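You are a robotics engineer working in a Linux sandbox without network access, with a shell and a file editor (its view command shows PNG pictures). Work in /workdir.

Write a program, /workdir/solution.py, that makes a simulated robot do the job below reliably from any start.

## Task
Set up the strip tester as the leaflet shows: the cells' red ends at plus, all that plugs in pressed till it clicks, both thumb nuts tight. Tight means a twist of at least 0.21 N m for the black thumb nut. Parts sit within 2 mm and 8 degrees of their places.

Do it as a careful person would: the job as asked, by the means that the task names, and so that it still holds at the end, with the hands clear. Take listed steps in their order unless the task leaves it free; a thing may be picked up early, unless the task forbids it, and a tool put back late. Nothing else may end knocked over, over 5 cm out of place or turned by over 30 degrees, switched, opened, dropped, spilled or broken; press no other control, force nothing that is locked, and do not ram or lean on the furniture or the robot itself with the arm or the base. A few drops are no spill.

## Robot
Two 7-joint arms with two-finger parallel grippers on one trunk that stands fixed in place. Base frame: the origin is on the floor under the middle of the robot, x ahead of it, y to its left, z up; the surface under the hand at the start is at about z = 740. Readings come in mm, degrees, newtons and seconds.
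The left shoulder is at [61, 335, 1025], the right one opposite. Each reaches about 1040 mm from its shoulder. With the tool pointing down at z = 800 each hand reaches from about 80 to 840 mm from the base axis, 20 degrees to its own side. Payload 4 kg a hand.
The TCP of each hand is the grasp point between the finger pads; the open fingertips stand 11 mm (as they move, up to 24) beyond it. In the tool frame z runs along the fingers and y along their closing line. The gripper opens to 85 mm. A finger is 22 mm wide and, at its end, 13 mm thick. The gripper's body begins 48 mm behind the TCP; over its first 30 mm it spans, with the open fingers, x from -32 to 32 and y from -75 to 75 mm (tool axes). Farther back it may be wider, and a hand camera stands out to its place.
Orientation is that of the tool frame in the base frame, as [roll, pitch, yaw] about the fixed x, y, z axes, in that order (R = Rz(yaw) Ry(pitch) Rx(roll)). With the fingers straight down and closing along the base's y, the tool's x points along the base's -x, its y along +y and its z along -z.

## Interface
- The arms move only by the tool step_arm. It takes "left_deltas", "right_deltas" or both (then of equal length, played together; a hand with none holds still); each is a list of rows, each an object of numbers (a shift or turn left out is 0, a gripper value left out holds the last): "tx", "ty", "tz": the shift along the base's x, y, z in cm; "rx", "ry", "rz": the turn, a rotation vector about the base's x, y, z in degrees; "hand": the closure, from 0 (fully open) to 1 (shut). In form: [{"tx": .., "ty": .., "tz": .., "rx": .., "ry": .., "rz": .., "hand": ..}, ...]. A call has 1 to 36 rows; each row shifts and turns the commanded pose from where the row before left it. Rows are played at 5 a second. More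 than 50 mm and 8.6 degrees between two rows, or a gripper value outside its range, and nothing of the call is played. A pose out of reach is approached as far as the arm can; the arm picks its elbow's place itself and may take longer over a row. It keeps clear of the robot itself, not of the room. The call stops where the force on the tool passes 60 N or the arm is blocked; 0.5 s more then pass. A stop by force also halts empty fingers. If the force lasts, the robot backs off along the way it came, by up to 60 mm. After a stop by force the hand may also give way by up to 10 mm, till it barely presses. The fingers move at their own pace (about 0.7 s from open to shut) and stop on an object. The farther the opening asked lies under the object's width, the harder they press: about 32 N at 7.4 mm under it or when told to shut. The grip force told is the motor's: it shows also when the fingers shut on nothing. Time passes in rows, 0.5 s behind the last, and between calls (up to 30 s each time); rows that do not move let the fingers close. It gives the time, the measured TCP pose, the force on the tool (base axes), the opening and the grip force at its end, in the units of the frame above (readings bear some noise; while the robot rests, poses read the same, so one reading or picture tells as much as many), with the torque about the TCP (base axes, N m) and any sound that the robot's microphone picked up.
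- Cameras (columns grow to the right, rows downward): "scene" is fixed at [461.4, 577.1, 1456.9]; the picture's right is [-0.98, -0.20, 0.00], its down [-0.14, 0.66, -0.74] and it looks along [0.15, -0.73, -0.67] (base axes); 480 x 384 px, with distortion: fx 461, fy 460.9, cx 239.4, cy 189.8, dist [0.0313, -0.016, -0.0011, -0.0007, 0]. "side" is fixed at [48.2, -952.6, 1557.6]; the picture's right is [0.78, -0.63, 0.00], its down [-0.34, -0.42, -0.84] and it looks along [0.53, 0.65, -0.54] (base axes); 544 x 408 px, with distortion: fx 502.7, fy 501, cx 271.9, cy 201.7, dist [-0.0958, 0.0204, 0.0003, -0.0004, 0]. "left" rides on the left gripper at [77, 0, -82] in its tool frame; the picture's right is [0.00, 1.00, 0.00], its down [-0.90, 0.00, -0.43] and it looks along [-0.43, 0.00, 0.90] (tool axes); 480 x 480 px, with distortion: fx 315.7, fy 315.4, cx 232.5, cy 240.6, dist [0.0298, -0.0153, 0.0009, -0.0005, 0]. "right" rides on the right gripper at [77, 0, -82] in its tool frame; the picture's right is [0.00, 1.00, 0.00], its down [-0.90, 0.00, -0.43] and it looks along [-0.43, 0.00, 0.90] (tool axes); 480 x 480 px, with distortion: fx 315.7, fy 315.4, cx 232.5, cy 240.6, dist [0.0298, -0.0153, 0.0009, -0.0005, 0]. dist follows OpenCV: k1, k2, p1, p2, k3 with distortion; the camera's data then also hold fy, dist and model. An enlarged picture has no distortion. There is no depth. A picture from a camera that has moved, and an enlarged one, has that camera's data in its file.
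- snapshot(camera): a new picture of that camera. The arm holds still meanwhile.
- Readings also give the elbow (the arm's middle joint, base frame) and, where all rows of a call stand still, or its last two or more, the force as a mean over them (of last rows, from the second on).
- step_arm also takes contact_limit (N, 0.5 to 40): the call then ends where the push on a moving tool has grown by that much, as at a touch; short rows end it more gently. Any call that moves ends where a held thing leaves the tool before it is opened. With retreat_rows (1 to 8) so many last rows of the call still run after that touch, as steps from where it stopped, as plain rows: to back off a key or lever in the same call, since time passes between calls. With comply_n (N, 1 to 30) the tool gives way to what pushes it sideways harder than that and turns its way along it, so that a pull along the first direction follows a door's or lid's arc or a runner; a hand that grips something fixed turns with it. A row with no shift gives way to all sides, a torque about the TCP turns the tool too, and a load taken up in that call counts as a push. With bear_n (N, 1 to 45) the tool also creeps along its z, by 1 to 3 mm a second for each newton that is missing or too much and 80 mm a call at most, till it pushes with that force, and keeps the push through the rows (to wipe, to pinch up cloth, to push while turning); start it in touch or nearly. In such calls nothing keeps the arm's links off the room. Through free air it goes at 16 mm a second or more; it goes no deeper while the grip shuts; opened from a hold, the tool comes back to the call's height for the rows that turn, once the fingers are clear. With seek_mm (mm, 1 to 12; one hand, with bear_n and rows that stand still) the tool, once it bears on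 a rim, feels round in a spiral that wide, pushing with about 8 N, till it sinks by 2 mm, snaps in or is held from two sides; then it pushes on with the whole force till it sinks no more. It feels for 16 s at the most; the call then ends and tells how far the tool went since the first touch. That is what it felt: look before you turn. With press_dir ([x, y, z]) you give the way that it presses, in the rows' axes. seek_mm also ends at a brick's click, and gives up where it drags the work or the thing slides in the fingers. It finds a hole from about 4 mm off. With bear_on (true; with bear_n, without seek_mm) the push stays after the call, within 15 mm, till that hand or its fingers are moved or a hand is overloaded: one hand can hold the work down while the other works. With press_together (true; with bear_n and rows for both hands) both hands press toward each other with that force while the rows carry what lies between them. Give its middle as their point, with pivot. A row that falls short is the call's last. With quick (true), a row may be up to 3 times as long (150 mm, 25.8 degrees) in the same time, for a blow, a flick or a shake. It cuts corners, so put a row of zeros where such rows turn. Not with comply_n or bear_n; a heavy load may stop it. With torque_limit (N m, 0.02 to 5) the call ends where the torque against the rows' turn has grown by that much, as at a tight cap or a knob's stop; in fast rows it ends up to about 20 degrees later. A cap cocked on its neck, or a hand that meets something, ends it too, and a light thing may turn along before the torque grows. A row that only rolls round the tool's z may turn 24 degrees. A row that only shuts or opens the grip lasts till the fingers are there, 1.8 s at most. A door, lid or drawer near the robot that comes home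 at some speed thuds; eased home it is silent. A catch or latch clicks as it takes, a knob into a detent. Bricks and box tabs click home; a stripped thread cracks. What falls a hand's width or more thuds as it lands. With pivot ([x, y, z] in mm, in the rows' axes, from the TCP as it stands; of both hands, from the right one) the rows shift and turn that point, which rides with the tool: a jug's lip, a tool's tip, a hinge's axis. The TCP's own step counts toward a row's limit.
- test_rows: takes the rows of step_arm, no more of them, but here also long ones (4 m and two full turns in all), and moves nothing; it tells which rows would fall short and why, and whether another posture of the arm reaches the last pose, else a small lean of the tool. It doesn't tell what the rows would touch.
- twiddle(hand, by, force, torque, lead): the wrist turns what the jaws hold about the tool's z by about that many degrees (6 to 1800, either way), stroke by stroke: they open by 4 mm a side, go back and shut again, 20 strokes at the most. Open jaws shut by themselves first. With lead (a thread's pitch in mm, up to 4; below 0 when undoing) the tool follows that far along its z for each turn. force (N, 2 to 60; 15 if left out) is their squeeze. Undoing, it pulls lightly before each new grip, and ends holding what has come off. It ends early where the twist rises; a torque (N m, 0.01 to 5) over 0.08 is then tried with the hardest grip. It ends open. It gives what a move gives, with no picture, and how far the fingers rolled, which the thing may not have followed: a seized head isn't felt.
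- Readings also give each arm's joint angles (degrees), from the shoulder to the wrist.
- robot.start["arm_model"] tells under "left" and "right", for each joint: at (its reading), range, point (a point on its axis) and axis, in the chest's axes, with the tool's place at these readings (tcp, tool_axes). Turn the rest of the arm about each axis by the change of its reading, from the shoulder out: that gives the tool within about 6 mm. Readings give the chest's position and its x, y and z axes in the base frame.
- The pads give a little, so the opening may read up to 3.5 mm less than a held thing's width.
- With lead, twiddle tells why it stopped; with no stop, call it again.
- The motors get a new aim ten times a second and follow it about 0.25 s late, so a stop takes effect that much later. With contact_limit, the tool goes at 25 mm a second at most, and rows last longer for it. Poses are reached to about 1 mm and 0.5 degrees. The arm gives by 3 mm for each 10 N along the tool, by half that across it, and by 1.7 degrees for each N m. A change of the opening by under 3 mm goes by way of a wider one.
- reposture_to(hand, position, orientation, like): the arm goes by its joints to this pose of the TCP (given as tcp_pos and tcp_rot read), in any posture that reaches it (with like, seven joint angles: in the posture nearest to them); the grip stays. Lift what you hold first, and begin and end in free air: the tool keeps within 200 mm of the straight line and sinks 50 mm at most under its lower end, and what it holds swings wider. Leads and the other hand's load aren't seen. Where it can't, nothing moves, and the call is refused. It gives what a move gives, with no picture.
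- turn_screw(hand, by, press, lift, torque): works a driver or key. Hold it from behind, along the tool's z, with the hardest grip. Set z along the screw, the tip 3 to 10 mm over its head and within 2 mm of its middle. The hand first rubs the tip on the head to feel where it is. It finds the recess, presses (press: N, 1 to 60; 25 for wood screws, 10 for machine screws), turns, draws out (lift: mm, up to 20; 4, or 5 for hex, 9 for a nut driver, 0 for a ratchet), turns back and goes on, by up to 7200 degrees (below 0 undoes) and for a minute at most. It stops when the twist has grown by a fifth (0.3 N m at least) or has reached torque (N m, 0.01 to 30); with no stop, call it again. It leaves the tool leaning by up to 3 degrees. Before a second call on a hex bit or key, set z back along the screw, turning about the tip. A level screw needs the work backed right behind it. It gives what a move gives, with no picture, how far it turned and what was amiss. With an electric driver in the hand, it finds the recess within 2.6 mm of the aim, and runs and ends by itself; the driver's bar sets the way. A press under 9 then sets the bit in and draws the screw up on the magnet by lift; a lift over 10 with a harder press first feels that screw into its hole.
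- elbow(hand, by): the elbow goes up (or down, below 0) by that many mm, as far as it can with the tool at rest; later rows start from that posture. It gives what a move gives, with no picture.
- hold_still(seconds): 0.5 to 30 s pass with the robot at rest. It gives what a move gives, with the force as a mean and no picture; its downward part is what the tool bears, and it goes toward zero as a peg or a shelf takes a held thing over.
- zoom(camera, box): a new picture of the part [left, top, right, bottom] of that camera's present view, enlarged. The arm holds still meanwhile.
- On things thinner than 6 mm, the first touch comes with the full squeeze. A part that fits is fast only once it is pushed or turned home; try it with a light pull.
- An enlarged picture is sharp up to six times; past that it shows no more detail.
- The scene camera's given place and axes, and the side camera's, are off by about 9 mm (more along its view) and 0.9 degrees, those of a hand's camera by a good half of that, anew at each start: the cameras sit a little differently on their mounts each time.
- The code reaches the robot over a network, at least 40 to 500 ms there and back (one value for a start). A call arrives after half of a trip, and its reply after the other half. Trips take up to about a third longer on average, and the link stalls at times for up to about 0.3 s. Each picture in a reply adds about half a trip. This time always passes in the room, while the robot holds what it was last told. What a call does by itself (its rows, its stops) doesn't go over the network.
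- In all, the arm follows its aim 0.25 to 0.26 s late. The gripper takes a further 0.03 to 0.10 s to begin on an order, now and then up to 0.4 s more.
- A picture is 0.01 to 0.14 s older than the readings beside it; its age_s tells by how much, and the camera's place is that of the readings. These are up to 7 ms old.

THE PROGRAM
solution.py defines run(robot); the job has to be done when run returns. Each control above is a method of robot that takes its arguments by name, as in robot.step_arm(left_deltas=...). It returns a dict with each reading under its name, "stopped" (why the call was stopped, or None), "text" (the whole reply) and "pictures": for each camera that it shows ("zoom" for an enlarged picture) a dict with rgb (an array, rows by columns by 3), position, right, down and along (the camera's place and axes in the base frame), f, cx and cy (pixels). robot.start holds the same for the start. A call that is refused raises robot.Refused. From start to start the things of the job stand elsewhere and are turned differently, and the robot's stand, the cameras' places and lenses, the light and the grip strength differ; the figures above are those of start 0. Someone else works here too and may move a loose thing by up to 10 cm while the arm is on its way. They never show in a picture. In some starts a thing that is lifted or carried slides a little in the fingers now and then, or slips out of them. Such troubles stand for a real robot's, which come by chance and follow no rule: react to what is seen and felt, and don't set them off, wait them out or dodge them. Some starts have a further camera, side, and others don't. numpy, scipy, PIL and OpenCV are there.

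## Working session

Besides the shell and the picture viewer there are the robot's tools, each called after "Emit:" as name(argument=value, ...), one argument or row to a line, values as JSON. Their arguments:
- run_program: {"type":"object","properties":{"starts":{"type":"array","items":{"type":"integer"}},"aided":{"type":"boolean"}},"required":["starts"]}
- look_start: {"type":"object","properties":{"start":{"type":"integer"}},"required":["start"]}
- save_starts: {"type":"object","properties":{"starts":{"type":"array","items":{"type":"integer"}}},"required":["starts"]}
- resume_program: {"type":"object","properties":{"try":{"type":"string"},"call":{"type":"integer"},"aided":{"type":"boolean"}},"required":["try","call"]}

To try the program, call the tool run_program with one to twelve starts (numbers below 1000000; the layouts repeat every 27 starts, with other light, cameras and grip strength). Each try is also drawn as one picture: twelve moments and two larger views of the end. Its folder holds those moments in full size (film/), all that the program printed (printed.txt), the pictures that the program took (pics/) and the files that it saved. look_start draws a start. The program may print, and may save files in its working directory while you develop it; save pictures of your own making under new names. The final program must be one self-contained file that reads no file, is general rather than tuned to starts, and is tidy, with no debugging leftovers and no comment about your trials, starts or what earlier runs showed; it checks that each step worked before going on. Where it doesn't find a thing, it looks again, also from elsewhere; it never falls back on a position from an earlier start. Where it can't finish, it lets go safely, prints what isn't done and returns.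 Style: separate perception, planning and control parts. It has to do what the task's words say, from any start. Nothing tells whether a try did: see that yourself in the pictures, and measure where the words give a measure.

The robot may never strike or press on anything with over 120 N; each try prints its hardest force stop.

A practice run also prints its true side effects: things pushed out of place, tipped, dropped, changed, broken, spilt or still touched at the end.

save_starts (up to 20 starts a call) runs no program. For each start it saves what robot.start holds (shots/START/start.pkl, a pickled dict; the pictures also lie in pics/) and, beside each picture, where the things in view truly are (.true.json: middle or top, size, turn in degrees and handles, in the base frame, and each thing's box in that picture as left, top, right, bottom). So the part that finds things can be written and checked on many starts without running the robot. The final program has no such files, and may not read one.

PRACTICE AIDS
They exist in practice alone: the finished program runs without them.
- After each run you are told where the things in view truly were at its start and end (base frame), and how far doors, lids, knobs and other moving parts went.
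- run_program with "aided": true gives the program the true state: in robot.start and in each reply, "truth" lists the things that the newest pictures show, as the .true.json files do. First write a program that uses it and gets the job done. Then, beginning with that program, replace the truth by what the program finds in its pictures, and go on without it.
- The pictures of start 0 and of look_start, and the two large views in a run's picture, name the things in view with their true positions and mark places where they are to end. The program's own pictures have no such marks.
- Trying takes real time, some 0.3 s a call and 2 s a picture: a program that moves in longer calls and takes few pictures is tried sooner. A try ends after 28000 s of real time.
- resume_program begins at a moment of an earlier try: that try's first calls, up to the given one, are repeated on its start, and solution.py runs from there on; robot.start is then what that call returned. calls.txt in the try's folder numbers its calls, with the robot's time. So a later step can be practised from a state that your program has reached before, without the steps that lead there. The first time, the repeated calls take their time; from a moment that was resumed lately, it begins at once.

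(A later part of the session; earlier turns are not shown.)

```bash
cd /workdir && cat src/p6_parts.py src/p6b_hunt.py
```

```text
# Scores from which a part may be there, from which close views settle it, and from which one view does.
FOUND, SURE, PLAIN = 0.3, 0.57, 0.7


def white_balance(views, tester):
    """Take the colour of the tester's deck as white for each hand's camera."""
    bare = tester.apply(level_grid(np.arange(-22, 12, 4), np.arange(-125, 126, 10), 0).reshape(-1, 3))
    for arm in dict.fromkeys(view.arm for view in views):
        samples = [v.sample(v.rgb, v.project(bare))[v.shows(bare)] for v in views if v.arm is arm]
        arm.white = np.median(np.vstack(samples), 0).astype(np.float32)


def edge_field(colours):
    """For each pixel its edge's strength, up to 1, times the cosine and sine of twice its angle from the rows' axis."""
    channels = cv2.transform(colours, np.float32([[1 / 3, 1 / 3, 1 / 3], [1, -1, 0], [0.5, 0.5, -1]]))
    dx, dy = cv2.Sobel(channels, -1, 0, 1, scale=0.25), cv2.Sobel(channels, -1, 1, 0, scale=0.25)
    xx, yy, xy = (cv2.transform(p, np.ones((1, 3), np.float32)) for p in (dx * dx, dy * dy, dx * dy))
    contrast = np.sqrt(xx + yy) / (channels[..., 0] + 0.25) + 1e-6
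    strength = contrast / (contrast + 0.06) * (contrast / cv2.dilate(contrast, np.ones((3, 3))))
    return np.dstack([xx - yy, 2 * xy]) * (strength / (xx + yy + 1e-9))[..., None]


class Levels:
    """Edges and colours of several views, laid over each other on level planes.

    Only what really lies at a plane's height comes out sharp on it.
    """

    BINS = 8

    def __init__(self, views, centre, half, cell=1.5):
        self.cell = cell
        self.xs, self.ys = (c + np.arange(-int(h / cell), int(h / cell) + 1) * cell for c, h in zip(centre, half))
        self.base = TABLE + 15
        self.flat = [self.flatten(view) for view in views]
        self.cache = {}

    def flatten(self, view):
        """The view's edge directions, colours and cover on the base plane."""
        grid = level_grid(self.xs, self.ys, self.base)
        pixels, eye = view.project(grid), view.pose.p
        cover = view.sample(view.clear, pixels, cv2.INTER_NEAREST) * (angle_between(grid - eye, -UP) < 56)
        cover = cv2.erode(cover.astype(np.float32), np.ones((5, 5)))
        blur = 0.45 * self.cell * view.focal[0] / (eye[2] - self.base)
        colours = view.sample(cv2.GaussianBlur(view.colours, (0, 0), blur), pixels)
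        return eye, np.dstack([edge_field(colours), colours, np.ones_like(cover)]) * cover[..., None]

    def remember(self, key, make):
        if key not in self.cache:
            self.cache[key] = make()
        return self.cache[key]

    def plane(self, z):
        def make():
            total = 0.0
            for eye, image in self.flat:
                zoom = (eye[2] - self.base) / (eye[2] - z)
                row, column = (eye[:2] - [self.xs[0], self.ys[0]]) / self.cell * (1 - zoom)
                total = total + cv2.warpAffine(image, np.array([[zoom, 0, column], [0, zoom, row]]), image.shape[1::-1],
                                               flags=cv2.INTER_LINEAR | cv2.WARP_INVERSE_MAP)
            return total[..., :2] / (total[..., 5:] + 0.3), total[..., 2:5] / (total[..., 5:] + 1e-3)
        return self.remember(z, make)

    def edges(self, z, direction):
        """How strongly an edge runs near each cell, across the direction of that bin, from 0 to 100."""
        def make():
            angle = 2 * np.pi * direction / self.BINS
            response = self.plane(z)[0] @ np.float32([np.cos(angle), np.sin(angle)])
            return (100 * (response + cv2.dilate(response, np.ones((3, 3)))) / 2).astype(np.int16)
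        return self.remember((z, direction), make)

    def tint(self, z, tint):
        """How well the colours near each cell fit a tint, from 0 to 100."""
        def make():
            field, colours = self.plane(z)
            likeness = tint.likeness(cv2.blur(colours, (3, 3)))
            if tint.printed:
                likeness *= np.minimum(cv2.blur(np.linalg.norm(field, axis=2), (9, 9)) / tint.printed, 1) ** 2
            return (100 * likeness).astype(np.int16)
        return self.remember((z, tint), make)

    def mean(self, maps, points):
        """For every cell, the mean of the maps at the points' offsets from it, from 0 to 1."""
        total = np.zeros((len(self.xs), len(self.ys)), np.int16)
        for image, shift in zip(maps, np.round(points[:, :2] / self.cell).astype(int)):
            target, source = (tuple(slice(max(-k, 0), max(n - max(k, 0), 0)) for k, n in zip(s, total.shape)) for s in (shift, -shift))
            total[target] += image[source]
        return total * np.float32(0.01 / len(points))

    def match(self, kind, pose, index):
        """How well a part in this pose fits when its middle is moved over each cell; index picks its edges."""
        def level(point):
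            return 3 * round(point[2] / 3)

        score = 1.0
        for group in index:
            points, along = pose.apply(kind.shape.points[group]), kind.shape.tangents[group] @ pose.R.T
            bins = np.round(np.arctan2(along[:, 0], -along[:, 1]) / np.pi * self.BINS).astype(int) % self.BINS
            score = score * np.maximum(self.mean([self.edges(level(p), b) for p, b in zip(points, bins)], points), 0)
        score = np.sqrt(score)
        for tint, points, shown in kind.swatches(pose.local(pose.p + 3000 * UP)):
            if shown.any():
                points = pose.apply(points[shown])
                score *= 0.1 + 0.9 * self.mean([self.tint(level(p), tint) for p in points], points)
        return score

    def candidates(self, kind, rests, count):
        """The likeliest poses of such a part, as (score, pose)."""
        shape, poses = kind.shape, []
        best, which = np.zeros((2, len(self.xs), len(self.ys)), np.float32)
        for rest in rests:
            index = shape.visible_edges(rest.local(rest.apply(shape.centre) + 3000 * UP))[0]
            along = np.abs(shape.tangents[index] @ rest.R.T)
            groups = [index[(along.argmax(1) == axis) & (along[:, 2] < 0.6)] for axis in (0, 1)]
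            groups = [group[np.linspace(0, len(group) - 1, 20).astype(int)] for group in groups]
            alike = [Pose(R=rest.R @ R @ rest.R.T) for R in kind.turns.R]
            period = min([p.heading % 360 for p in alike if p.tilt < 1 and abs(p.heading) > 1] + [360])
            for heading in np.linspace(0, period, int(period / min(15, 280 / shape.radius) + 0.9), endpoint=False):
                poses.append(Pose(R=about_z(heading)) @ rest)
                score = self.match(kind, poses[-1], groups)
                np.copyto(which, len(poses) - 1, where=score > best)
                np.maximum(best, score, out=best)
        apart = np.ones((int(max(12, shape.radius / 3) / self.cell) | 1,) * 2)
        peaks = np.argwhere((best == cv2.dilate(best, apart)) & (best > 0.12))
        peaks = peaks[np.argsort(-best[tuple(peaks.T)])[:count]]
        return [(best[i, j], poses[int(which[i, j])].shifted([self.xs[i], self.ys[j], 0])) for i, j in peaks]


class Part:
    """A thing of some kind, with its pose in the base frame.

    examined tells that it was seen closely from several sides, and slack that it has yet to be pressed or tightened.
    """

    def __init__(self, kind, pose, score=1.0):
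        self.kind, self.pose, self.score = kind, pose, score
        self.examined = self.slack = False

    @property
    def centre(self):
        return self.pose.apply(self.kind.shape.centre)

    @property
    def corners(self):
        return self.pose.apply(self.kind.shape.corners)

    def tops(self):
        """Points on its upper surface, one over each whole millimetre of x and y."""
        points = []
        for solid in self.kind.shape.solids:
            corners = self.pose.apply(solid.corners)
            x, y = np.meshgrid(*[np.arange(int(c.min()) - 2, c.max() + 2) for c in corners.T[:2]])
            points.append(np.c_[x.ravel(), y.ravel(), solid.top(self.pose, x, y).ravel()])
        return np.vstack(points).astype(np.float32)

    @property
    def placed(self):
        return self.kind.shape, self.pose

    def sits_at(self, place, distance, angle):
        """Whether it is within a distance and an angle of a pose, or of one that is alike."""
        return (np.linalg.norm(self.centre - place.apply(self.kind.shape.centre)) < distance
                and min(Pose(R=R).gap(Pose(R=place.R))[1] for R in self.pose.R @ self.kind.turns.R) < angle + 8 * (len(self.kind.turns.p) > 2))

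    def overlaps(self, other):
        if np.linalg.norm(self.centre - other.centre) > self.kind.shape.radius + other.kind.shape.radius:
            return False
        return any(a.kind.shape.distance(a.pose.local(b.pose.apply(b.kind.core))).min() < -1.5
                   for a, b in ((self, other), (other, self)))


def views_of(part, views, most=6):
    """The views that show most of a part from not too far aside."""
    corners = part.pose.apply(part.kind.core)
    ranked = [(view.shows(corners).mean() * np.cos(np.radians(angle_between(view.pose.p - part.centre, UP))), view) for view in views]
    return [view for merit, view in sorted(ranked, key=lambda pair: -pair[0])[:most] if merit > 0.35]


def colour_fit(part, views):
    """How well the pictures show the part's colours where it should be, from 0 to 1."""
    likeness = [[0.0]] + [[1.0] for _ in part.kind.tints[1:]]
    for view in views:
        colours = view.remember("smooth", lambda: cv2.blur(view.colours, (3, 3)))
        for samples, (tint, points, shown) in zip(likeness, part.kind.swatches(part.pose.local(view.pose.p))):
            points = part.pose.apply(points[shown])
            samples.extend(tint.likeness(view.sample(colours, view.project(points))[view.shows(points)]))
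    return np.prod([np.mean(samples[len(samples) > 3:]) for samples in likeness])


def refit(part, views, blockers, spread, reaches, axes=np.eye(3)):
    """The part as the views show it near its supposed pose, scored by its edges and colours."""
    shape = part.kind.shape
    part = Part(part.kind, fit_pose(shape, part.pose, views, spread, reaches, axes, blockers))
    part.score = edge_support(shape, part.pose, views, blockers, 0.7)[0] * (0.3 + 0.7 * colour_fit(part, views))
    return part


def settle(part, views, blockers):
    """Refine a rough pose from several views and score it. A part that lies nearly flat is laid flat."""
    kind, views = part.kind, views_of(part, views)
    if len(views) < 2:
        return Part(kind, part.pose, 0.0)
    propped = kind.perches or not laid_flat(kind, part.pose)
    free = [4, 4, 4, 8, 8, 8] if propped else [3, 3, 1, 2, 2, 8]
    pose = fit_pose(kind.shape, part.pose, views, free, (4, 3, 2, 1.5) if propped else (2, 1.5), blockers=blockers)
    flat = laid_flat(kind, pose)
    return refit(Part(kind, flat or pose), views, blockers, [2, 2, 0, 0, 0, 4] if flat else free, (1.2, 1))


def laid_flat(kind, pose):
    """The nearest pose in which the part rests level on the table, or None if it is not close to one."""
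    centre = pose.apply(kind.shape.centre)
    for rest in [kind.upright, *kind.tumbles]:
        ups = (kind.turns.R @ rest.R[2]) @ pose.R.T
        up = ups[ups[:, 2].argmax()]
        lift = rest.apply(kind.shape.centre)[2] - centre[2]
        if abs(lift) < 2.0 and np.radians(angle_between(up, UP)) * kind.shape.radius < 2.0:
            return pose.swung(turn_between(up, UP), centre).raised(lift)
    return None


class Held(Part):
    """A part between the pads, with its pose in the tool's frame and the width that is held, by default that of two faces."""

    def __init__(self, kind, pose, score=1.0, width=None):
        alike = pose @ kind.turns
        self.pinch = max(kind.pinches, key=lambda pinch: np.abs(alike.R[:, 1, pinch.axis]).max())
        self.width = width or (self.pinch.high - self.pinch.low)[self.pinch.axis]
        super().__init__(kind, alike[np.round(np.abs(alike.R[:, 1, self.pinch.axis]), 4).argmax()], score)

    def squared(self):
        """The same, once the pads have squared and centred it."""
        axis, middle = self.pose.R[:, self.pinch.axis], self.pose.apply((self.pinch.low + self.pinch.high) / 2)
        return Held(self.kind, self.pose.swung(turn_between(axis, [0, np.sign(axis[1]), 0]), middle).shifted([0, -middle[1], 0]))


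def seen_in_hand(held, view):
    """The held part as a view shows it. Where it doesn't fit well, it's looked for as if it had slid in the fingers."""
    shape, tool = held.kind.shape, view.tool

    def fitted(x, z, angle):
        guess = held.pose.swung(turn([0, angle, 0]), [0, 0, fingertip(held.width) - 5]).shifted([x, 0, z])
        spread, reaches = ([2, 0.3, 2, 0.5, 4, 0.5], (2.5, 1.5, 1, 0.7)) if x or z or angle else ([1, 0.3, 0.6, 0.5, 2, 0.5], (1.5, 1, 0.7))
        pose = fit_pose(shape, tool @ guess, [view], spread, reaches, tool.R)
        return Held(held.kind, tool.inverse() @ pose, edge_support(shape, pose, [view], (), 0.7)[0])

    seen = fitted(0, 0, 0)
    if seen.score < 0.75:
        slid = max(itertools.starmap(fitted, lattice((-4, 0, 4), (-3, 1, 5, 9), (-12, 0, 12))), key=lambda held: held.score)
        if slid.score > max(seen.score + 0.2, SURE):
            return slid
    return seen


def find_parts(views, centre, half, wanted, known):
    """Look in a region for the wanted numbers of upright parts, by kind, apart from the known things."""
    levels, found = Levels(views, centre, half), []
    blockers = [thing.placed for thing in known if thing.kind is TESTER]
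    for kind, count in wanted.items():
        rough = levels.candidates(kind, [kind.upright, *kind.perches], 40)
        rough = [(score, pose) for score, pose in rough if not any(map(Part(kind, pose).overlaps, known))][:count + 3]
        found += [settle(Part(kind, pose), views, blockers) for score, pose in rough
                  if score > 0.55 * rough[min(count, len(rough)) - 1][0]]
    parts = []
    for part in sorted(found, key=lambda p: -p.score):
        room = sum(p.kind is part.kind for p in parts) < wanted[part.kind]
        if room and part.score > FOUND and not any(part.overlaps(other) for other in parts + known):
            parts.append(part)
    return parts
@functools.lru_cache(maxsize=None)
def aspects(kind):
    """Directions all round a part; for each, the edge samples that show best from there, and which tint points show."""
    shape, k = kind.shape, np.arange(240) + 0.5
    z = 1 - 2 * k / len(k)
    directions = np.c_[np.sqrt(1 - z * z) * np.cos(2.39996 * k), np.sqrt(1 - z * z) * np.sin(2.39996 * k), z]
    size = np.minimum([solid.radius / 10 for solid in shape.solids] + [0.8], 1)[shape.owner] ** 2
    chosen, shown = [], []
    for direction in directions:
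        index, rim = shape.visible_edges(shape.centre + 400 * direction)
        axis = np.abs(shape.tangents[index]).argmax(1)
        weight = (0.4 + rim) * size[index] * np.linalg.norm(np.cross(shape.tangents[index], direction), axis=1)
        weight /= np.bincount(axis, weight)[axis] ** 0.4 + 1e-6
        shown.append([swatch[2] for swatch in kind.swatches(shape.centre + 400 * direction)])
        chosen.append(index[np.searchsorted(np.cumsum(weight), (np.arange(32) + 0.5) / 32 * weight.sum())])
    return (directions, np.float32(shape.points - shape.centre)[chosen], np.float32(shape.tangents)[chosen],
            [np.float32(masks) for masks in zip(*shown)])


class Hunt:
    """A search for a part that may lie in any attitude: many poses are drawn, scored in all views, and bred.

    The poses place the part's middle, not its origin. ground gives the height of what lies under points.
    """

    def __init__(self, kind, views, centre, ground):
        self.kind, self.ground, self.random = kind, ground, np.random.default_rng(0)
        self.maps = [self.prepare(view, centre) for view in views]

    def prepare(self, view, centre):
        """The camera's matrix and eye, and images of cover, tints and edges (blurred three ways), a millimetre to a pixel."""
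        size = int(PICTURE_SIZE * min(1 / view.scale(centre), 1))
        colours, clear = (cv2.resize(image, (size, size), interpolation=cv2.INTER_AREA) for image in (view.colours, view.clear))
        clear = cv2.erode(clear, np.ones((3, 3)), borderValue=0).astype(np.float32)
        field = edge_field(cv2.GaussianBlur(colours, (0, 0), 0.6)) * clear[..., None]
        fields = [cv2.GaussianBlur(field, (0, 0), blur) * (0.5 + blur) for blur in (3, 1.8, 1)]
        fields = [(f / np.maximum(np.linalg.norm(f, axis=2, keepdims=True), 1)).view(np.complex64).ravel() for f in fields]
        tints = [(cv2.GaussianBlur(tint.likeness(colours), (0, 0), 1.5) * clear).ravel() for tint, _ in self.kind.tints]
        lens = np.c_[np.diag(view.focal), view.centre + 0.5] * size / PICTURE_SIZE
        return np.vstack([lens, UP]) @ view.pose.R.T, view.pose.p, size, clear.ravel(), tints, fields

    @staticmethod
    def pixels(points, size):
        """Columns, rows and flat indices of points that were put through a camera's matrix."""
        u, v = (points[..., k] / np.maximum(points[..., 2], 1) for k in (0, 1))
        return u, v, np.clip(v, 0, size - 1).astype(np.int32) * size + np.clip(u, 0, size - 1).astype(np.int32)

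    def glow(self, points):
        """How much the views agree that points have the part's main colour."""
        total = cover = 0.0
        for matrix, eye, size, clear, tints, _ in self.maps:
            index = self.pixels((points - eye) @ matrix.T, size)[2]
            total, cover = total + tints[0][index], cover + clear[index]
        return total / (cover + 0.5)

    def score(self, poses, level):
        """How well poses fit the views, with the edges at one level of sharpness."""
        kind = self.kind
        directions, points, tangents, shown = aspects(kind)
        sums = np.zeros((len(kind.tints) + 1, 2, len(poses.p)))
        for matrix, eye, size, clear, tints, fields in self.maps:
            aspect = (np.einsum("ni,nij->nj", eye - poses.p, poses.R) @ directions.T).argmax(1)
            axes = np.swapaxes(matrix @ poses.R, 1, 2).astype(np.float32)
            middle = ((poses.p - eye) @ matrix.T).astype(np.float32)[:, None]
            u, v, index = self.pixels(points[aspect] @ axes + middle, size)
            along = tangents[aspect] @ axes
            across = (along[..., 0] - u * along[..., 2]) + 1j * (along[..., 1] - v * along[..., 2])
            response = (fields[level][index] * across * across).real / (across.real ** 2 + across.imag ** 2 + 1e-6)
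            sums[0] += response.mean(1), clear[index].mean(1)
            for k, (_, inside) in enumerate(kind.tints):
                index = self.pixels((inside - kind.shape.centre).astype(np.float32) @ axes + middle, size)[2]
                sums[k + 1] += (tints[k][index] * shown[k][aspect]).sum(1), (clear[index] * shown[k][aspect]).sum(1)
        sums[2:, 0] += 1
        fits = sums[1:, 0] / (sums[1:, 1] + 1)
        colour = (0.1 + 0.9 * fits[0]) * np.prod(0.35 + 0.65 * fits[1:], axis=0)
        return sums[0, 0] / (sums[0, 1] + 0.8) * colour / (1 + (self.sinking(poses) / 9) ** 2)

    def sinking(self, poses):
        """How deep poses put the part into the ground; below zero where they leave it in the air."""
        body = poses.apply(self.kind.body[None] - self.kind.shape.centre)
        return (self.ground(body) - body[..., 2]).max(1)

    def draw(self, spots, count):
        """Random poses that rest on the ground near the spots: half of them in any attitude, the others nearly flat."""
        kind, random = self.kind, self.random
        rests = np.array([rest.R for rest in [kind.upright, *kind.tumbles]])[random.integers(len(kind.tumbles) + 1, size=count)]
        sway = np.minimum(25 / kind.gyration, 3) * random.choice([0.02, 0.15, 0.5, 1], (count, 1)) * random.normal(size=(count, 3))
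        R = Rotation.from_rotvec(random.uniform(0, 2 * np.pi, (count, 1)) * UP).as_matrix() @ rests @ Rotation.from_rotvec(sway).as_matrix()
        poses = Pose(np.c_[spots[random.integers(len(spots), size=count)] + random.uniform(-2, 2, (count, 2)), np.zeros(count)], R)
        return poses.shifted(self.sinking(poses)[:, None] * UP)

    def breed(self, poses, level, step):
        """Each pose or the best of its variations, by about step millimetres; and the scores."""
        noise = self.random.normal(size=(len(poses.p), 12, 6)) * self.random.uniform(0.2, 1, (len(poses.p), 12, 1)) * step
        noise[:, 0] = 0
        R = poses.R[:, None] @ Rotation.from_rotvec((noise[..., 3:] / self.kind.gyration).reshape(-1, 3)).as_matrix().reshape(-1, 12, 3, 3)
        shift = (poses.R[:, None] @ (noise[..., :3] * (1 + np.ptp(self.kind.body, axis=0) / 80))[..., None])[..., 0] * 0.7
        brood = Pose((poses.p[:, None] + shift).reshape(-1, 3), R.reshape(-1, 3, 3))
        scores = self.scores(brood, level).reshape(-1, 12)
        return brood[12 * np.arange(len(scores)) + scores.argmax(1)], scores.max(1)

    def scores(self, poses, level):
        return np.concatenate([self.score(poses[first:first + 2000], level) for first in range(0, len(poses.p), 2000)])

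    def fittest(self, poses, scores, count):
        """The best poses, but only one of those that are nearly alike, and not all from one place."""
        order = np.argsort(-scores)[:20 * count]
        axes = poses.R[order] * (np.abs(self.kind.turns.R.diagonal(0, 1, 2)).min(0) > 0.9) * self.kind.gyration[::-1]
        keys = np.c_[poses.p[order], np.abs(axes).reshape(-1, 9), 9 * np.sign(axes[:, :, 2])] / 6
        order = order[np.sort(np.unique(keys.round(), axis=0, return_index=True)[1])]
        crowd, merit = collections.Counter(), []
        for index, key in zip(order, map(tuple, (poses.p[order, :2] / 30).round())):
            crowd[key] += 1
            merit.append(scores[index] / (1 + crowd[key] / count))
        return poses[order[np.argsort(merit)[::-1][:count]]]

    def run(self, centre, reach):
        """The likeliest poses of the part within reach of a place."""
        grid = level_grid(*[np.arange(c - reach, c + reach + 1, 3) for c in centre[:2]], 0).reshape(-1, 3)
        glow = np.max([self.glow(grid + (self.ground(grid) + lift)[:, None] * UP) for lift in (4, 10, 17, 25, 35)], axis=0)
        spots = grid[glow > 0.55 * glow.max(), :2]
        if glow.max() < 0.25:
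            return []
        poses = [self.draw(spots, 10000) for _ in range(int(np.clip(len(spots) / 25, 6, 40)))]
        poses = Pose(np.vstack([batch.p for batch in poses]), np.vstack([batch.R for batch in poses]))
        scores = self.scores(poses, 0)
        for count, level, step in [(3000, 0, 4), (2000, 0, 3.5), (1200, 0, 3), (800, 1, 2.5), (500, 1, 2), (300, 1, 2), (200, 1, 1.5),
                                   (120, 2, 1.5), (80, 2, 1), (60, 2, 1), (60, 2, 0.7)]:
            poses, scores = self.breed(self.fittest(poses, scores, count), level, step)
        poses = self.fittest(poses, scores, 12) @ Pose(-self.kind.shape.centre)
        return [poses[k] for k in range(len(poses.p))]


def likeliest(kind, views, centre, reach, ground, known, guesses=()):
    """Where the views may show such a part within reach of a place, apart from the known things: the best first."""
    if len(views) < 2:
        return []
    flat = Levels(views, centre, [reach + kind.shape.radius] * 2).candidates(kind, [kind.upright, *kind.tumbles, *kind.perches], 30)
    flat = [pose for _, pose in flat if not any(map(Part(kind, pose).overlaps, known))][:4]
    blockers = [thing.placed for thing in known]
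    parts = [settle(Part(kind, pose), views, blockers) for pose in [*guesses, *flat, *Hunt(kind, views, centre, ground).run(centre, reach)]]
    found = []
    for part in sorted(parts, key=lambda part: -part.score):
        if part.score > FOUND and not any(map(part.overlaps, known + found)):
            found.append(part)
    return found
```

```bash
cd /workdir && cat src/p7_bench.py src/p8_plan.py
```

```text
SEARCH_MIDDLE, SEARCH_HALF = (-30, 0, 0), (320, 480)


def stereo_points(a, b, nearest=110.0, focal=260.0, size=520):
    """Points in space that two views, taken side by side, both show."""
    base = b.pose.p - a.pose.p
    down = unit(np.cross(a.pose.R[:, 2] + b.pose.R[:, 2], base))
    axes = np.c_[unit(base), down, np.cross(unit(base), down)]
    span = 16 * int(focal * np.linalg.norm(base) / nearest / 16 + 1)
    u, v = np.meshgrid(np.arange(size + span, dtype=np.float32), np.arange(size, dtype=np.float32))
    rays = np.dstack([(u - size / 2 - span) / focal, (v - size / 2) / focal, np.ones_like(u)]) @ axes.T
    images, masks, greys = [], [], []
    for view in (a, b):
        pixels = view.project(view.pose.p + rays)
        images.append(view.sample(view.rgb, pixels))
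        masks.append(cv2.erode(view.sample(view.clear, pixels, cv2.INTER_NEAREST), np.ones((7, 7))))
        greys.append(cv2.GaussianBlur(images[-1].mean(2, dtype=np.float32), (0, 0), 0.8))
    matcher = cv2.StereoSGBM_create(0, span, 3, 216, 864, 1, 31, 12, 60, 2, cv2.STEREO_SGBM_MODE_HH4)
    shift = matcher.compute(*images).astype(np.float32) / 16
    one, other = greys[0], cv2.remap(greys[1], u - shift, v, cv2.INTER_LINEAR)

    def covariance(p, q):
        return cv2.blur(p * q, (9, 7)) - cv2.blur(p, (9, 7)) * cv2.blur(q, (9, 7))

    alike = covariance(one, other) / np.sqrt((covariance(one, one) + 4) * (covariance(other, other) + 4))
    shared = masks[0] & cv2.remap(masks[1], u - shift, v, cv2.INTER_NEAREST)
    sure = (shift > 5) & (shared > 0) & (alike > 0.85) & (np.abs(cv2.Sobel(one, -1, 1, 0)) > 24)
    return a.pose.p + rays[sure] * focal * np.linalg.norm(base) / shift[sure, None]


class Bench:
    """What is known to be on the table: the tester, fixtures, loose and fitted parts, and other clutter."""

    LOW, SIZE = np.array([-340, -620]), (760, 1240)

    def __init__(self, tester):
        self.tester = Part(TESTER, tester)
        self.fixtures, self.loose, self.fitted = [], [], []
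        self.corner = np.round(tester.p[:2]).astype(int) + self.LOW
        self.clutter = np.zeros(self.SIZE, np.float32)
        self.extent = self.tester.corners[:, :2]

    @property
    def fixed(self):
        return [self.tester, *self.fixtures, *self.fitted]

    @property
    def solid(self):
        """The things whose shapes are known well."""
        return [self.tester, *self.fitted, *self.loose]

    @property
    def missing(self):
        """How many parts of each kind are neither fitted nor known to lie about."""
        wanted = collections.Counter(kind for step in LEAFLET for kind, _ in step)
        return wanted - collections.Counter(part.kind for part in self.fitted + self.loose)

    @property
    def strays(self):
        """The loose parts that lie on the tester."""
        return [part for part in self.loose if (np.abs(self.tester.pose.local(part.pose.apply(part.kind.core)) - [0, 0, 60])
                                                < [72, 136, 60]).all(1).any()]

    def cells(self, points):
        index = np.rint(points[..., :2] - self.corner).astype(np.int32)
        return np.clip(index[..., 0], 0, self.SIZE[0] - 1), np.clip(index[..., 1], 0, self.SIZE[1] - 1)

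    def heights(self, things):
        """Map of the things' tops, one cell to a square millimetre."""
        heights = np.zeros(self.SIZE, np.float32)
        for thing in things:
            points = thing.tops
            np.maximum.at(heights, self.cells(points), points[:, 2])
        return heights

    def ground(self):
        """A function that gives the height of what a falling part would land on under some points."""
        heights = np.maximum(self.heights(self.fixed + self.loose), np.where(self.clutter > TABLE + 50, self.clutter, TABLE))
        return lambda points: heights[self.cells(points)]

    def map_clutter(self, points):
        """Enter as obstacles the points that stand on the table in clusters and belong to no known thing."""
        points = points[(points[:, 2] > TABLE + 10) & (np.abs(points[:, :2] - self.corner - np.array(self.SIZE) / 2)
                                                       < np.array(self.SIZE) / 2).all(1)]
        points = points[cKDTree(points).query(points, 14)[0][:, -1] < 6]
        known = grown(self.heights(self.fixed + self.loose), 12)
        points = points[known[self.cells(points)] == 0]
        np.maximum.at(self.clutter, self.cells(points), points[:, 2])
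        self.clutter = grown(self.clutter, 3)
        _, label, statistics, _ = cv2.connectedComponentsWithStats((self.clutter > 0).astype(np.uint8))
        self.clutter[statistics[label, cv2.CC_STAT_AREA] < 190] = 0
        self.clutter = cv2.erode(self.clutter, np.ones((5, 5)))
        # What stands tall behind the tester is taken to go on rising where the cameras lose sight of it.
        back = self.clutter[self.cells(self.tester.corners)[0].max():]
        rise = 2.0 * np.arange(len(back))[:, None]
        ramp = np.maximum.accumulate(np.where(back > TABLE + 50, back - rise, -np.inf)) + rise
        ramp = cv2.morphologyEx(np.maximum(ramp, 0).astype(np.float32), cv2.MORPH_CLOSE, np.ones((1, 41)))
        np.maximum(back, np.minimum(ramp - 15, TABLE + 320), out=back)
        unseen = np.abs(np.arange(self.SIZE[1]) + self.LOW[1]) > SEARCH_HALF[1]
        self.clutter[:, unseen] = np.maximum(self.clutter[:, unseen], TABLE + 130)

    def add_loose(self, parts):
        """Enter parts that were found, and take them out of the clutter."""
        self.loose += parts
        self.clutter[(grown(self.heights(parts), 12) > 0) & (self.clutter < TABLE + 50)] = 0
        self.extent = np.vstack([self.extent, *[part.centre[:2] for part in parts]])


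def grown(heights, radius, start=0):
    """A height map with everything on it widened by a radius; start is the radius that it has been widened by."""
    for step in range(start, radius):
        heights = cv2.dilate(heights, cv2.getStructuringElement(cv2.MORPH_RECT if step % 5 in (0, 3) else cv2.MORPH_CROSS, (3, 3)))
    return heights
# ======================================================================================
# Planning: grasps, routes and viewpoints
# ======================================================================================

BLOCKED = 60.0
REGRASP = 5.0
STEEPEST_LEAN = 63.0
STROKE_STEP = 8


class Relief:
    """The heights of everything on the bench, for telling how much room the hand has."""

    RADII = np.array([0, 1, 2, 3, 5, 7, 10, 14, 20, 30])

    def __init__(self, bench, without=None, sleeved=()):
        """without is a thing to leave out; so are the posts inside the sleeved poses."""
        self.bench = bench
        things = [thing for thing in bench.fixed + bench.loose if thing is not without]
        heights = np.maximum(bench.heights(things), bench.clutter)
        for pose in sleeved:
            cv2.circle(heights, tuple(map(int, bench.cells(pose.p)[::-1])), 7, DECK, -1)
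        fragile = grown(bench.heights([thing for thing in bench.fitted if thing.kind.clicks and thing is not without]), 1)
        self.layers = [np.maximum(heights, fragile) + 0.3]
        for inner, outer in zip(self.RADII[:-2], self.RADII[1:-1]):
            self.layers.append(grown(self.layers[-1], outer, inner) + np.float32(0.7 * (outer - inner)))

    def crowding(self, tools, points, pads):
        """The cost of each tool pose for how near it brings the hand to the table and to things."""
        costs = [np.zeros(0)]
        for first in range(0, len(tools.p), 400):
            world = tools[first:first + 400].apply(points[None])
            height, cells = world[..., 2], self.bench.cells(world)
            pose, point = np.nonzero(height < self.layers[-1][cells])
            near = cells[0][pose, point], cells[1][pose, point]
            room = self.RADII[sum(height[pose, point] >= layer[near] for layer in self.layers)]
            each = np.interp(room - pads[point], [-9, -4, 0, 1, 2, 3, 5, 7, 10, 14], [45, 22, 9, 6, 3, 1.6, 0.7, 0.35, 0.15, 0])
            each[room == 0] = BLOCKED
            cost = 0.004 * np.bincount(pose, each, len(world))
            worst = np.zeros(len(world))
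            np.maximum.at(worst, pose, each)
            over_table = (height - 0.4 * pads).min(1) - TABLE
            costs.append(cost + worst + np.interp(over_table, [0.5, 0.9, 1.5, 2.5, 4], [9 * BLOCKED, 4, 1.2, 0.4, 0]))
        return np.concatenate(costs)

    def shortfall(self, tools, points, margin=20):
        """How far tool poses must rise for the points that ride with them to pass everything by a margin."""
        world = tools.apply(points[None] if tools.p.ndim > 1 else points)
        layer = self.layers[np.searchsorted(self.RADII, margin)]
        return (np.maximum(layer[self.bench.cells(world)], TABLE + 0.7 * margin) - world[..., 2]).max(-1)


class Grasps:
    """Ways to hold a part: tool poses in the part's frame, with the widths held and costs for a poor hold."""

    def __init__(self, poses, widths, costs):
        self.poses, self.widths, self.costs = poses, np.asarray(widths, float), np.asarray(costs, float)

    def __getitem__(self, index):
        return Grasps(self.poses[index], self.widths[index], self.costs[index])


def pinch_grasps(kind, pinch):
    """The grasps on one pair of faces, without those that the part's symmetry repeats."""
    middle, half = (pinch.low + pinch.high) / 2, (pinch.high - pinch.low) / 2
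    closing, along = np.eye(3)[pinch.axis], np.eye(3)[1 - pinch.axis]
    width, length, height = 2 * half @ closing, half @ along, half[2]
    face = np.array([middle + u * along + v * UP for u in np.linspace(-length, length, int(1.5 * length) + 1)
                     for v in np.linspace(-height, height, int(1.5 * height) + 1)])
    turned, poses = [], []
    for angle, sign in itertools.product(np.radians(np.arange(0, 360, 10)), (1, -1)):
        inward = np.sin(angle) * along - np.cos(angle) * UP
        R = np.c_[np.cross(sign * closing, inward), sign * closing, inward]
        if any(np.abs(alike - R).max((1, 2)).min() < 1e-3 for alike in turned):
            continue
        turned.append(kind.turns.R @ R)
        depth = height * abs(np.cos(angle)) + min(length, PAD_HALF_WIDTH + 2) * abs(np.sin(angle))
        for slide in pinch.slides:
            past = (slide - np.clip(slide, -length, length)) * np.sin(angle)
            poses += [Pose(middle + slide * along + (tip - past - fingertip(width)) * inward, R)
                      for tip in np.linspace(-0.5 * depth, depth + 6, 11)]
    poses = Pose.stack(poses)
    on_pad = poses.inverse().apply(face[None])
    short = fingertip(width) - on_pad[..., 2]
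    touch = np.clip(np.minimum(np.minimum(short, 34 - short), PAD_HALF_WIDTH - np.abs(on_pad[..., 0])) / 3, 0, 1) + 1e-9
    centre = touch @ face / touch.sum(1, keepdims=True)
    hold = np.minimum(touch.sum(1) / (0.75 * touch.sum(1).max()), 1)
    lopsided = np.abs((centre - kind.shape.centre) @ along) / (5 + 0.45 * length)
    points, pads = hand_points(round(width + 2))
    near = np.flatnonzero(points[:, 2] > -95)[::3]
    usable = hold > 0.18
    room = kind.shape.distance(poses[usable].apply(points[None, near])) - 0.5 * pads[near]
    usable[usable] = room.min(1) > 0
    return Grasps(poses, np.full(len(hold), width), 4 * (1 - hold) ** 3 + lopsided ** 2)[usable]


@functools.lru_cache(maxsize=None)
def grasps_of(kind):
    sets = [pinch_grasps(kind, pinch) for pinch in kind.pinches]
    poses = Pose(np.vstack([grasps.poses.p for grasps in sets]), np.vstack([grasps.poses.R for grasps in sets]))
    return Grasps(poses, np.concatenate([grasps.widths for grasps in sets]), np.concatenate([grasps.costs for grasps in sets]))


def with_crowding(base, tools, widths, relief, keeps):
    """Costs of tool poses that hold these widths, with their crowding added.

    The hand is checked ever more finely, and each time only so many poses are kept in each column.
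    """
    costs = base.copy()
    for stride, kept in zip((23, 5, 1), keeps):
        for width in np.unique(widths):
            chosen = np.isfinite(costs) & (widths == width)
            points, pads = hand_points(round(width + 6), round(width))
            costs[chosen] = base[chosen] + relief.crowding(tools[chosen], points[::stride], pads[::stride])
        costs[(costs > base + 2 * BLOCKED) | (costs.argsort(0).argsort(0) >= kept)] = np.inf
    return costs


def stances(arm, kind, pose, grasps, relief, fitting=False, rough=False):
    """For each grasp, the cost and tool pose of the arm's best way to hold a part that has this pose.

    fitting is true where the pose is the part's place on the tester. rough checks fewer points of the hand.
    """
    tools = (pose @ kind.turns)[:, None] @ grasps.poses[None]
    costs = np.full(tools.p.shape[:2], np.inf)
    index = np.nonzero(tools.R[..., 2, 2] < -np.cos(np.radians(STEEPEST_LEAN)))
    if len(index[0]):
        rise, centre = kind.lead + 4 if fitting else 10, pose.apply(kind.shape.centre)
        pivot = np.r_[centre[:2], pose.apply(kind.shape.corners)[:, 2].min()] if fitting else centre
        raised, tipped = arm.eased(tools[index].raised(rise), pivot + rise * UP)
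        tool = raised.raised(-rise)
        cost = (arm.strain(raised) + np.where(tipped < (9 if fitting else 12), (tipped / (2 if fitting else 3)) ** 2, np.inf)
                + (angle_between(tool.R[..., 2], -UP) / 45) ** 2 + np.abs(arm.posture(tool)[2] - arm.joints[6]) / 700)
        tools.p[index], tools.R[index], costs[index] = tool.p, tool.R, cost
        costs = with_crowding(costs, tools, grasps.widths, relief, (8, 2) if rough else (12, 3, 1))
    best = costs.argmin(0), np.arange(costs.shape[1])
    return costs[best], tools[best]


class Move:
    """One carry: the arm, the part, the tool pose and width to take it with, and where it goes.

    Without a goal the part is only fetched to some free spot, however it comes to sit in the fingers.
    """

    def __init__(self, cost, arm, part, pick, width, goal=None, fitting=False):
        self.cost, self.arm, self.part, self.pick, self.width = cost, arm, part, pick, width
        self.goal, self.fitting = goal, fitting


def cheapest(moves):
    return min((move for move in moves if move and np.isfinite(move.cost)), key=lambda move: move.cost, default=None)


def direct_move(bench, arms, parts, goals, busy, fitting=True):
    """The cheapest move that takes one of the parts straight to one of the goals, or None. busy is the arm at work."""
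    kind, moves = parts[0].kind, []
    relief = Relief(bench, parts[0] if len(parts) == 1 else None, goals * (fitting and kind is SLEEVE))
    grasps = grasps_of(kind)
    puts = {arm: np.array([stances(arm, kind, goal, grasps, relief, fitting)[0] for goal in goals]) + grasps.costs
            for arm in arms}
    for part in parts:
        relief = Relief(bench, part)
        for arm, put in puts.items():
            useful = np.flatnonzero(put.min(0) < min(put.min() + 20, 3 * BLOCKED))
            if len(useful):
                costs, picks = stances(arm, kind, part.pose, grasps[useful], relief)
                costs = costs + put[:, useful] + 0.6 * (arm is not busy)
                goal, best = np.unravel_index(costs.argmin(), costs.shape)
                moves.append(Move(costs[goal, best], arm, part, picks[best], grasps.widths[useful[best]], goals[goal], fitting))
    return cheapest(moves)


def loose_holds(part, R):
    """The holds that a tool, turned so, can take on a part, whether or not they are on two faces.

    Gives rows of the TCP's place from the part's middle in the tool's axes, the width, and a cost for a poor hold.
    """
    shape, local = part.kind.shape, Pose(part.centre, R).inverse() @ part.pose
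    corners = local.apply(shape.corners)
    xs, zs = np.arange(corners[:, 0].min() - 17, corners[:, 0].max() + 18), np.arange(corners[:, 2].min(), corners[:, 2].max() + 5)[:42]
    x, z = np.meshgrid(xs, zs, indexing="ij")
    windows = np.arange(11, len(xs) - 11, 4)[:, None] + np.arange(-11, 12)
    sides = [np.max([solid.top(Pose([0, 0, 500], turn([90 * sign, 0, 0])) @ local, x, -sign * z) for solid in shape.solids[:3]], 0)[windows] - 500
             for sign in (1, -1)]
    (high, *higher), (low, *lower) = ([np.maximum.accumulate(side[:, k:23 - k].max(1), 1)[:, 4 - k:len(zs) - k] for k in (0, 2, 4)] for side in sides)
    width = high + low
    slope, taper = width - higher[0] - lower[0], np.minimum(width - higher[1] - lower[1], 8)
    i, j = np.nonzero((width > 4) & (width < 70) & (slope < 2.2) & (np.arange(width.shape[1]) % 2 == 0))
    touch = [(side[i] > outer[i, j, None, None] - 1) & (zs <= zs[4 + j, None, None]) for side, outer in zip(sides, (high, low))]
    one, other = (np.c_[(mask.sum(2) * xs[windows[i]]).sum(1), 0 * i, mask.sum(1) @ zs] / mask.sum((1, 2))[:, None] for mask in touch)
    lever = (one + other) / 2 @ np.cross(R[2], [0, 1, 0]) / (10 + 0.4 * shape.radius)
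    cost = slope[i, j] ** 2 + taper[i, j] / 4 + 2 * lever ** 2 + 5 * ((one - other) ** 2).sum(1) / width[i, j] ** 2
    return np.c_[xs[windows[i, 11]], (high - low)[i, j] / 2, zs[4 + j] - fingertip(width[i, j]), width[i, j], cost]


def fetching_move(bench, arms, part, busy):
    """The cheapest way to get hold of a part anyhow, so as to fetch it out of a tight place; or None."""
    longest = part.pose.R[:, np.ptp(part.kind.body, axis=0).argmax()]
    turns = about_z(np.degrees(np.arctan2(longest[1], longest[0]))) @ attitudes(15, (15, 30, 45, 58))
    holds = [loose_holds(part, R) for R in turns]
    R, holds = np.repeat(turns, list(map(len, holds)), 0), np.vstack(holds)
    tools, widths = Pose(part.centre, R) @ Pose(holds[:, :3]), 2 * np.ceil(holds[:, 3] / 2)
    relief, moves = Relief(bench, part), []
    for arm in arms:
        costs = holds[:, 4] + arm.strain(tools.raised(10)) + (angle_between(R[:, :, 2], -UP) / 45) ** 2 + 0.6 * (arm is not busy)
        costs = with_crowding(costs, tools, widths, relief, (3000, 300, 1))
        moves.append(Move(costs.min() + 3 * REGRASP, arm, part, tools[costs.argmin()], widths[costs.argmin()]))
    return cheapest(moves)


def free_spots(bench, part, count=3):
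    """The roomiest places on the table, among the things on it, for putting a part down."""
    things = [thing for thing in bench.fixed + bench.loose if thing is not part]
    free = np.maximum(bench.heights(things), bench.clutter) == 0
    within = np.zeros(bench.SIZE, np.uint8)
    cv2.fillConvexPoly(within, cv2.convexHull(np.stack(bench.cells(bench.extent)[::-1], 1)), 1)
    room = np.minimum(cv2.distanceTransform(free.astype(np.uint8), cv2.DIST_L2, 3),
                      cv2.distanceTransform(within, cv2.DIST_L2, 3) * 2 + 15 * within)
    places = np.moveaxis(np.indices(bench.SIZE), 0, -1) + bench.corner
    merit = np.minimum(room, 55) - 0.04 * np.linalg.norm(places - bench.tester.pose.apply([-170, 0, 0])[:2], axis=2)
    spots = []
    for _ in range(count):
        spots.append(places[np.unravel_index(merit.argmax(), merit.shape)])
        merit[np.linalg.norm(places - spots[-1], axis=2) < 110] = -np.inf
    return spots


def rest_poses(bench, part, relief, rests):
    """Poses on free parts of the table, turned all round from the given ones, in which a part could be put down."""
    kind, poses = part.kind, []
    for spot, rest in itertools.product(free_spots(bench, part), rests):
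        alike = []
        for heading in range(0, 360, 30):
            pose = Pose([*spot, 0], about_z(heading)) @ rest
            new = not any(np.abs(R - pose.R).max((1, 2)).min() < 1e-3 for R in alike)
            if new and (relief.layers[4][bench.cells(pose.apply(kind.shape.points))] < TABLE).all():
                alike.append(pose.R @ kind.turns.R)
                poses.append(pose)
    return poses


def spare_stance(bench, arm, held):
    """The best tool pose for putting down what the hand holds, in the attitude that it has; or None."""
    relief, part = Relief(bench), Part(held.kind, arm.pose @ held.pose)
    tips = arm.pose.apply(hand_points(round(arm.opening))[0])[:, 2].min()
    rest = held.kind.resting(turn_vector(part.pose.R), max(part.corners[:, 2].min() - tips + 3, 0))
    tools = [pose @ held.pose.inverse() for pose in rest_poses(bench, part, relief, [rest])]
    tools += [tool.swung(about_z(angle), tool.apply(held.centre)) for tool in tools for angle in (90, 180, 270)
              if angle == 180 or held.kind.shape.radius < 30]
    if not tools:
        return None
    tools = Pose.stack(tools)
    costs = arm.strain(tools.raised(20)) + relief.crowding(tools, *bulk([arm.opening, arm.opening + 12]))
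    costs += np.linalg.norm(tools.p - arm.pose.p, axis=1) / 200 + np.linalg.norm(tools.R - arm.pose.R, axis=(1, 2)) / 2
    return tools[costs.argmin()] if costs.min() < BLOCKED else None


def staged_move(bench, arms, part, goals, busy):
    """The first move of the cheapest way to a goal on which the part is put down and taken anew, or None."""
    kind, relief = part.kind, Relief(bench, part, goals * (part.kind is SLEEVE))
    tumbled = (part.pose @ kind.turns).tilt.min() > 45
    rests = rest_poses(bench, part, relief, [kind.upright] + kind.tumbles * int(tumbled))
    if not rests:
        return None
    grasps = grasps_of(kind)[::2]

    def holds(pose, **options):
        return np.concatenate([stances(arm, kind, pose, grasps, relief, **options)[0] + grasps.costs / 2 for arm in arms])

    between = np.array([holds(rest, rough=True) for rest in rests])
    onward = (between + np.min([holds(goal, fitting=True) for goal in goals], axis=0)).min(1) + REGRASP
    onward = np.minimum(onward, (between + (between + onward[:, None]).min(0)).min(1) + REGRASP)
    costs, moves = (between + holds(part.pose)).min(1) + onward, []
    for index in np.argsort(costs)[:2]:
        move = np.isfinite(costs[index]) and direct_move(bench, arms, [part], [rests[index]], busy, False)
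        if move:
            move.cost += onward[index]
            moves.append(move)
    return cheapest(moves)


def cramped(bench, arms, part):
    """Whether there is no good way to take a part by two of its faces where it lies."""
    grasps, relief = grasps_of(part.kind), Relief(bench, part)
    return min((stances(arm, part.kind, part.pose, grasps, relief)[0] + grasps.costs).min() for arm in arms) > 6


def best_move(bench, arms, parts, goals, busy, direct=True):
    """The next move toward getting one of the parts to one of the goals, or None. Unless direct, it ends on the table."""
    move = direct_move(bench, arms, parts, goals, busy) if direct else None
    if not move or move.cost > 10:
        move = cheapest([move, *[staged_move(bench, arms, part, goals, busy) for part in parts[:2]]])
    if not move or move.cost > 3 * REGRASP:
        move = cheapest([move, *[fetching_move(bench, arms, part, busy) for part in parts[:2] if cramped(bench, arms, part)]])
    return move
```

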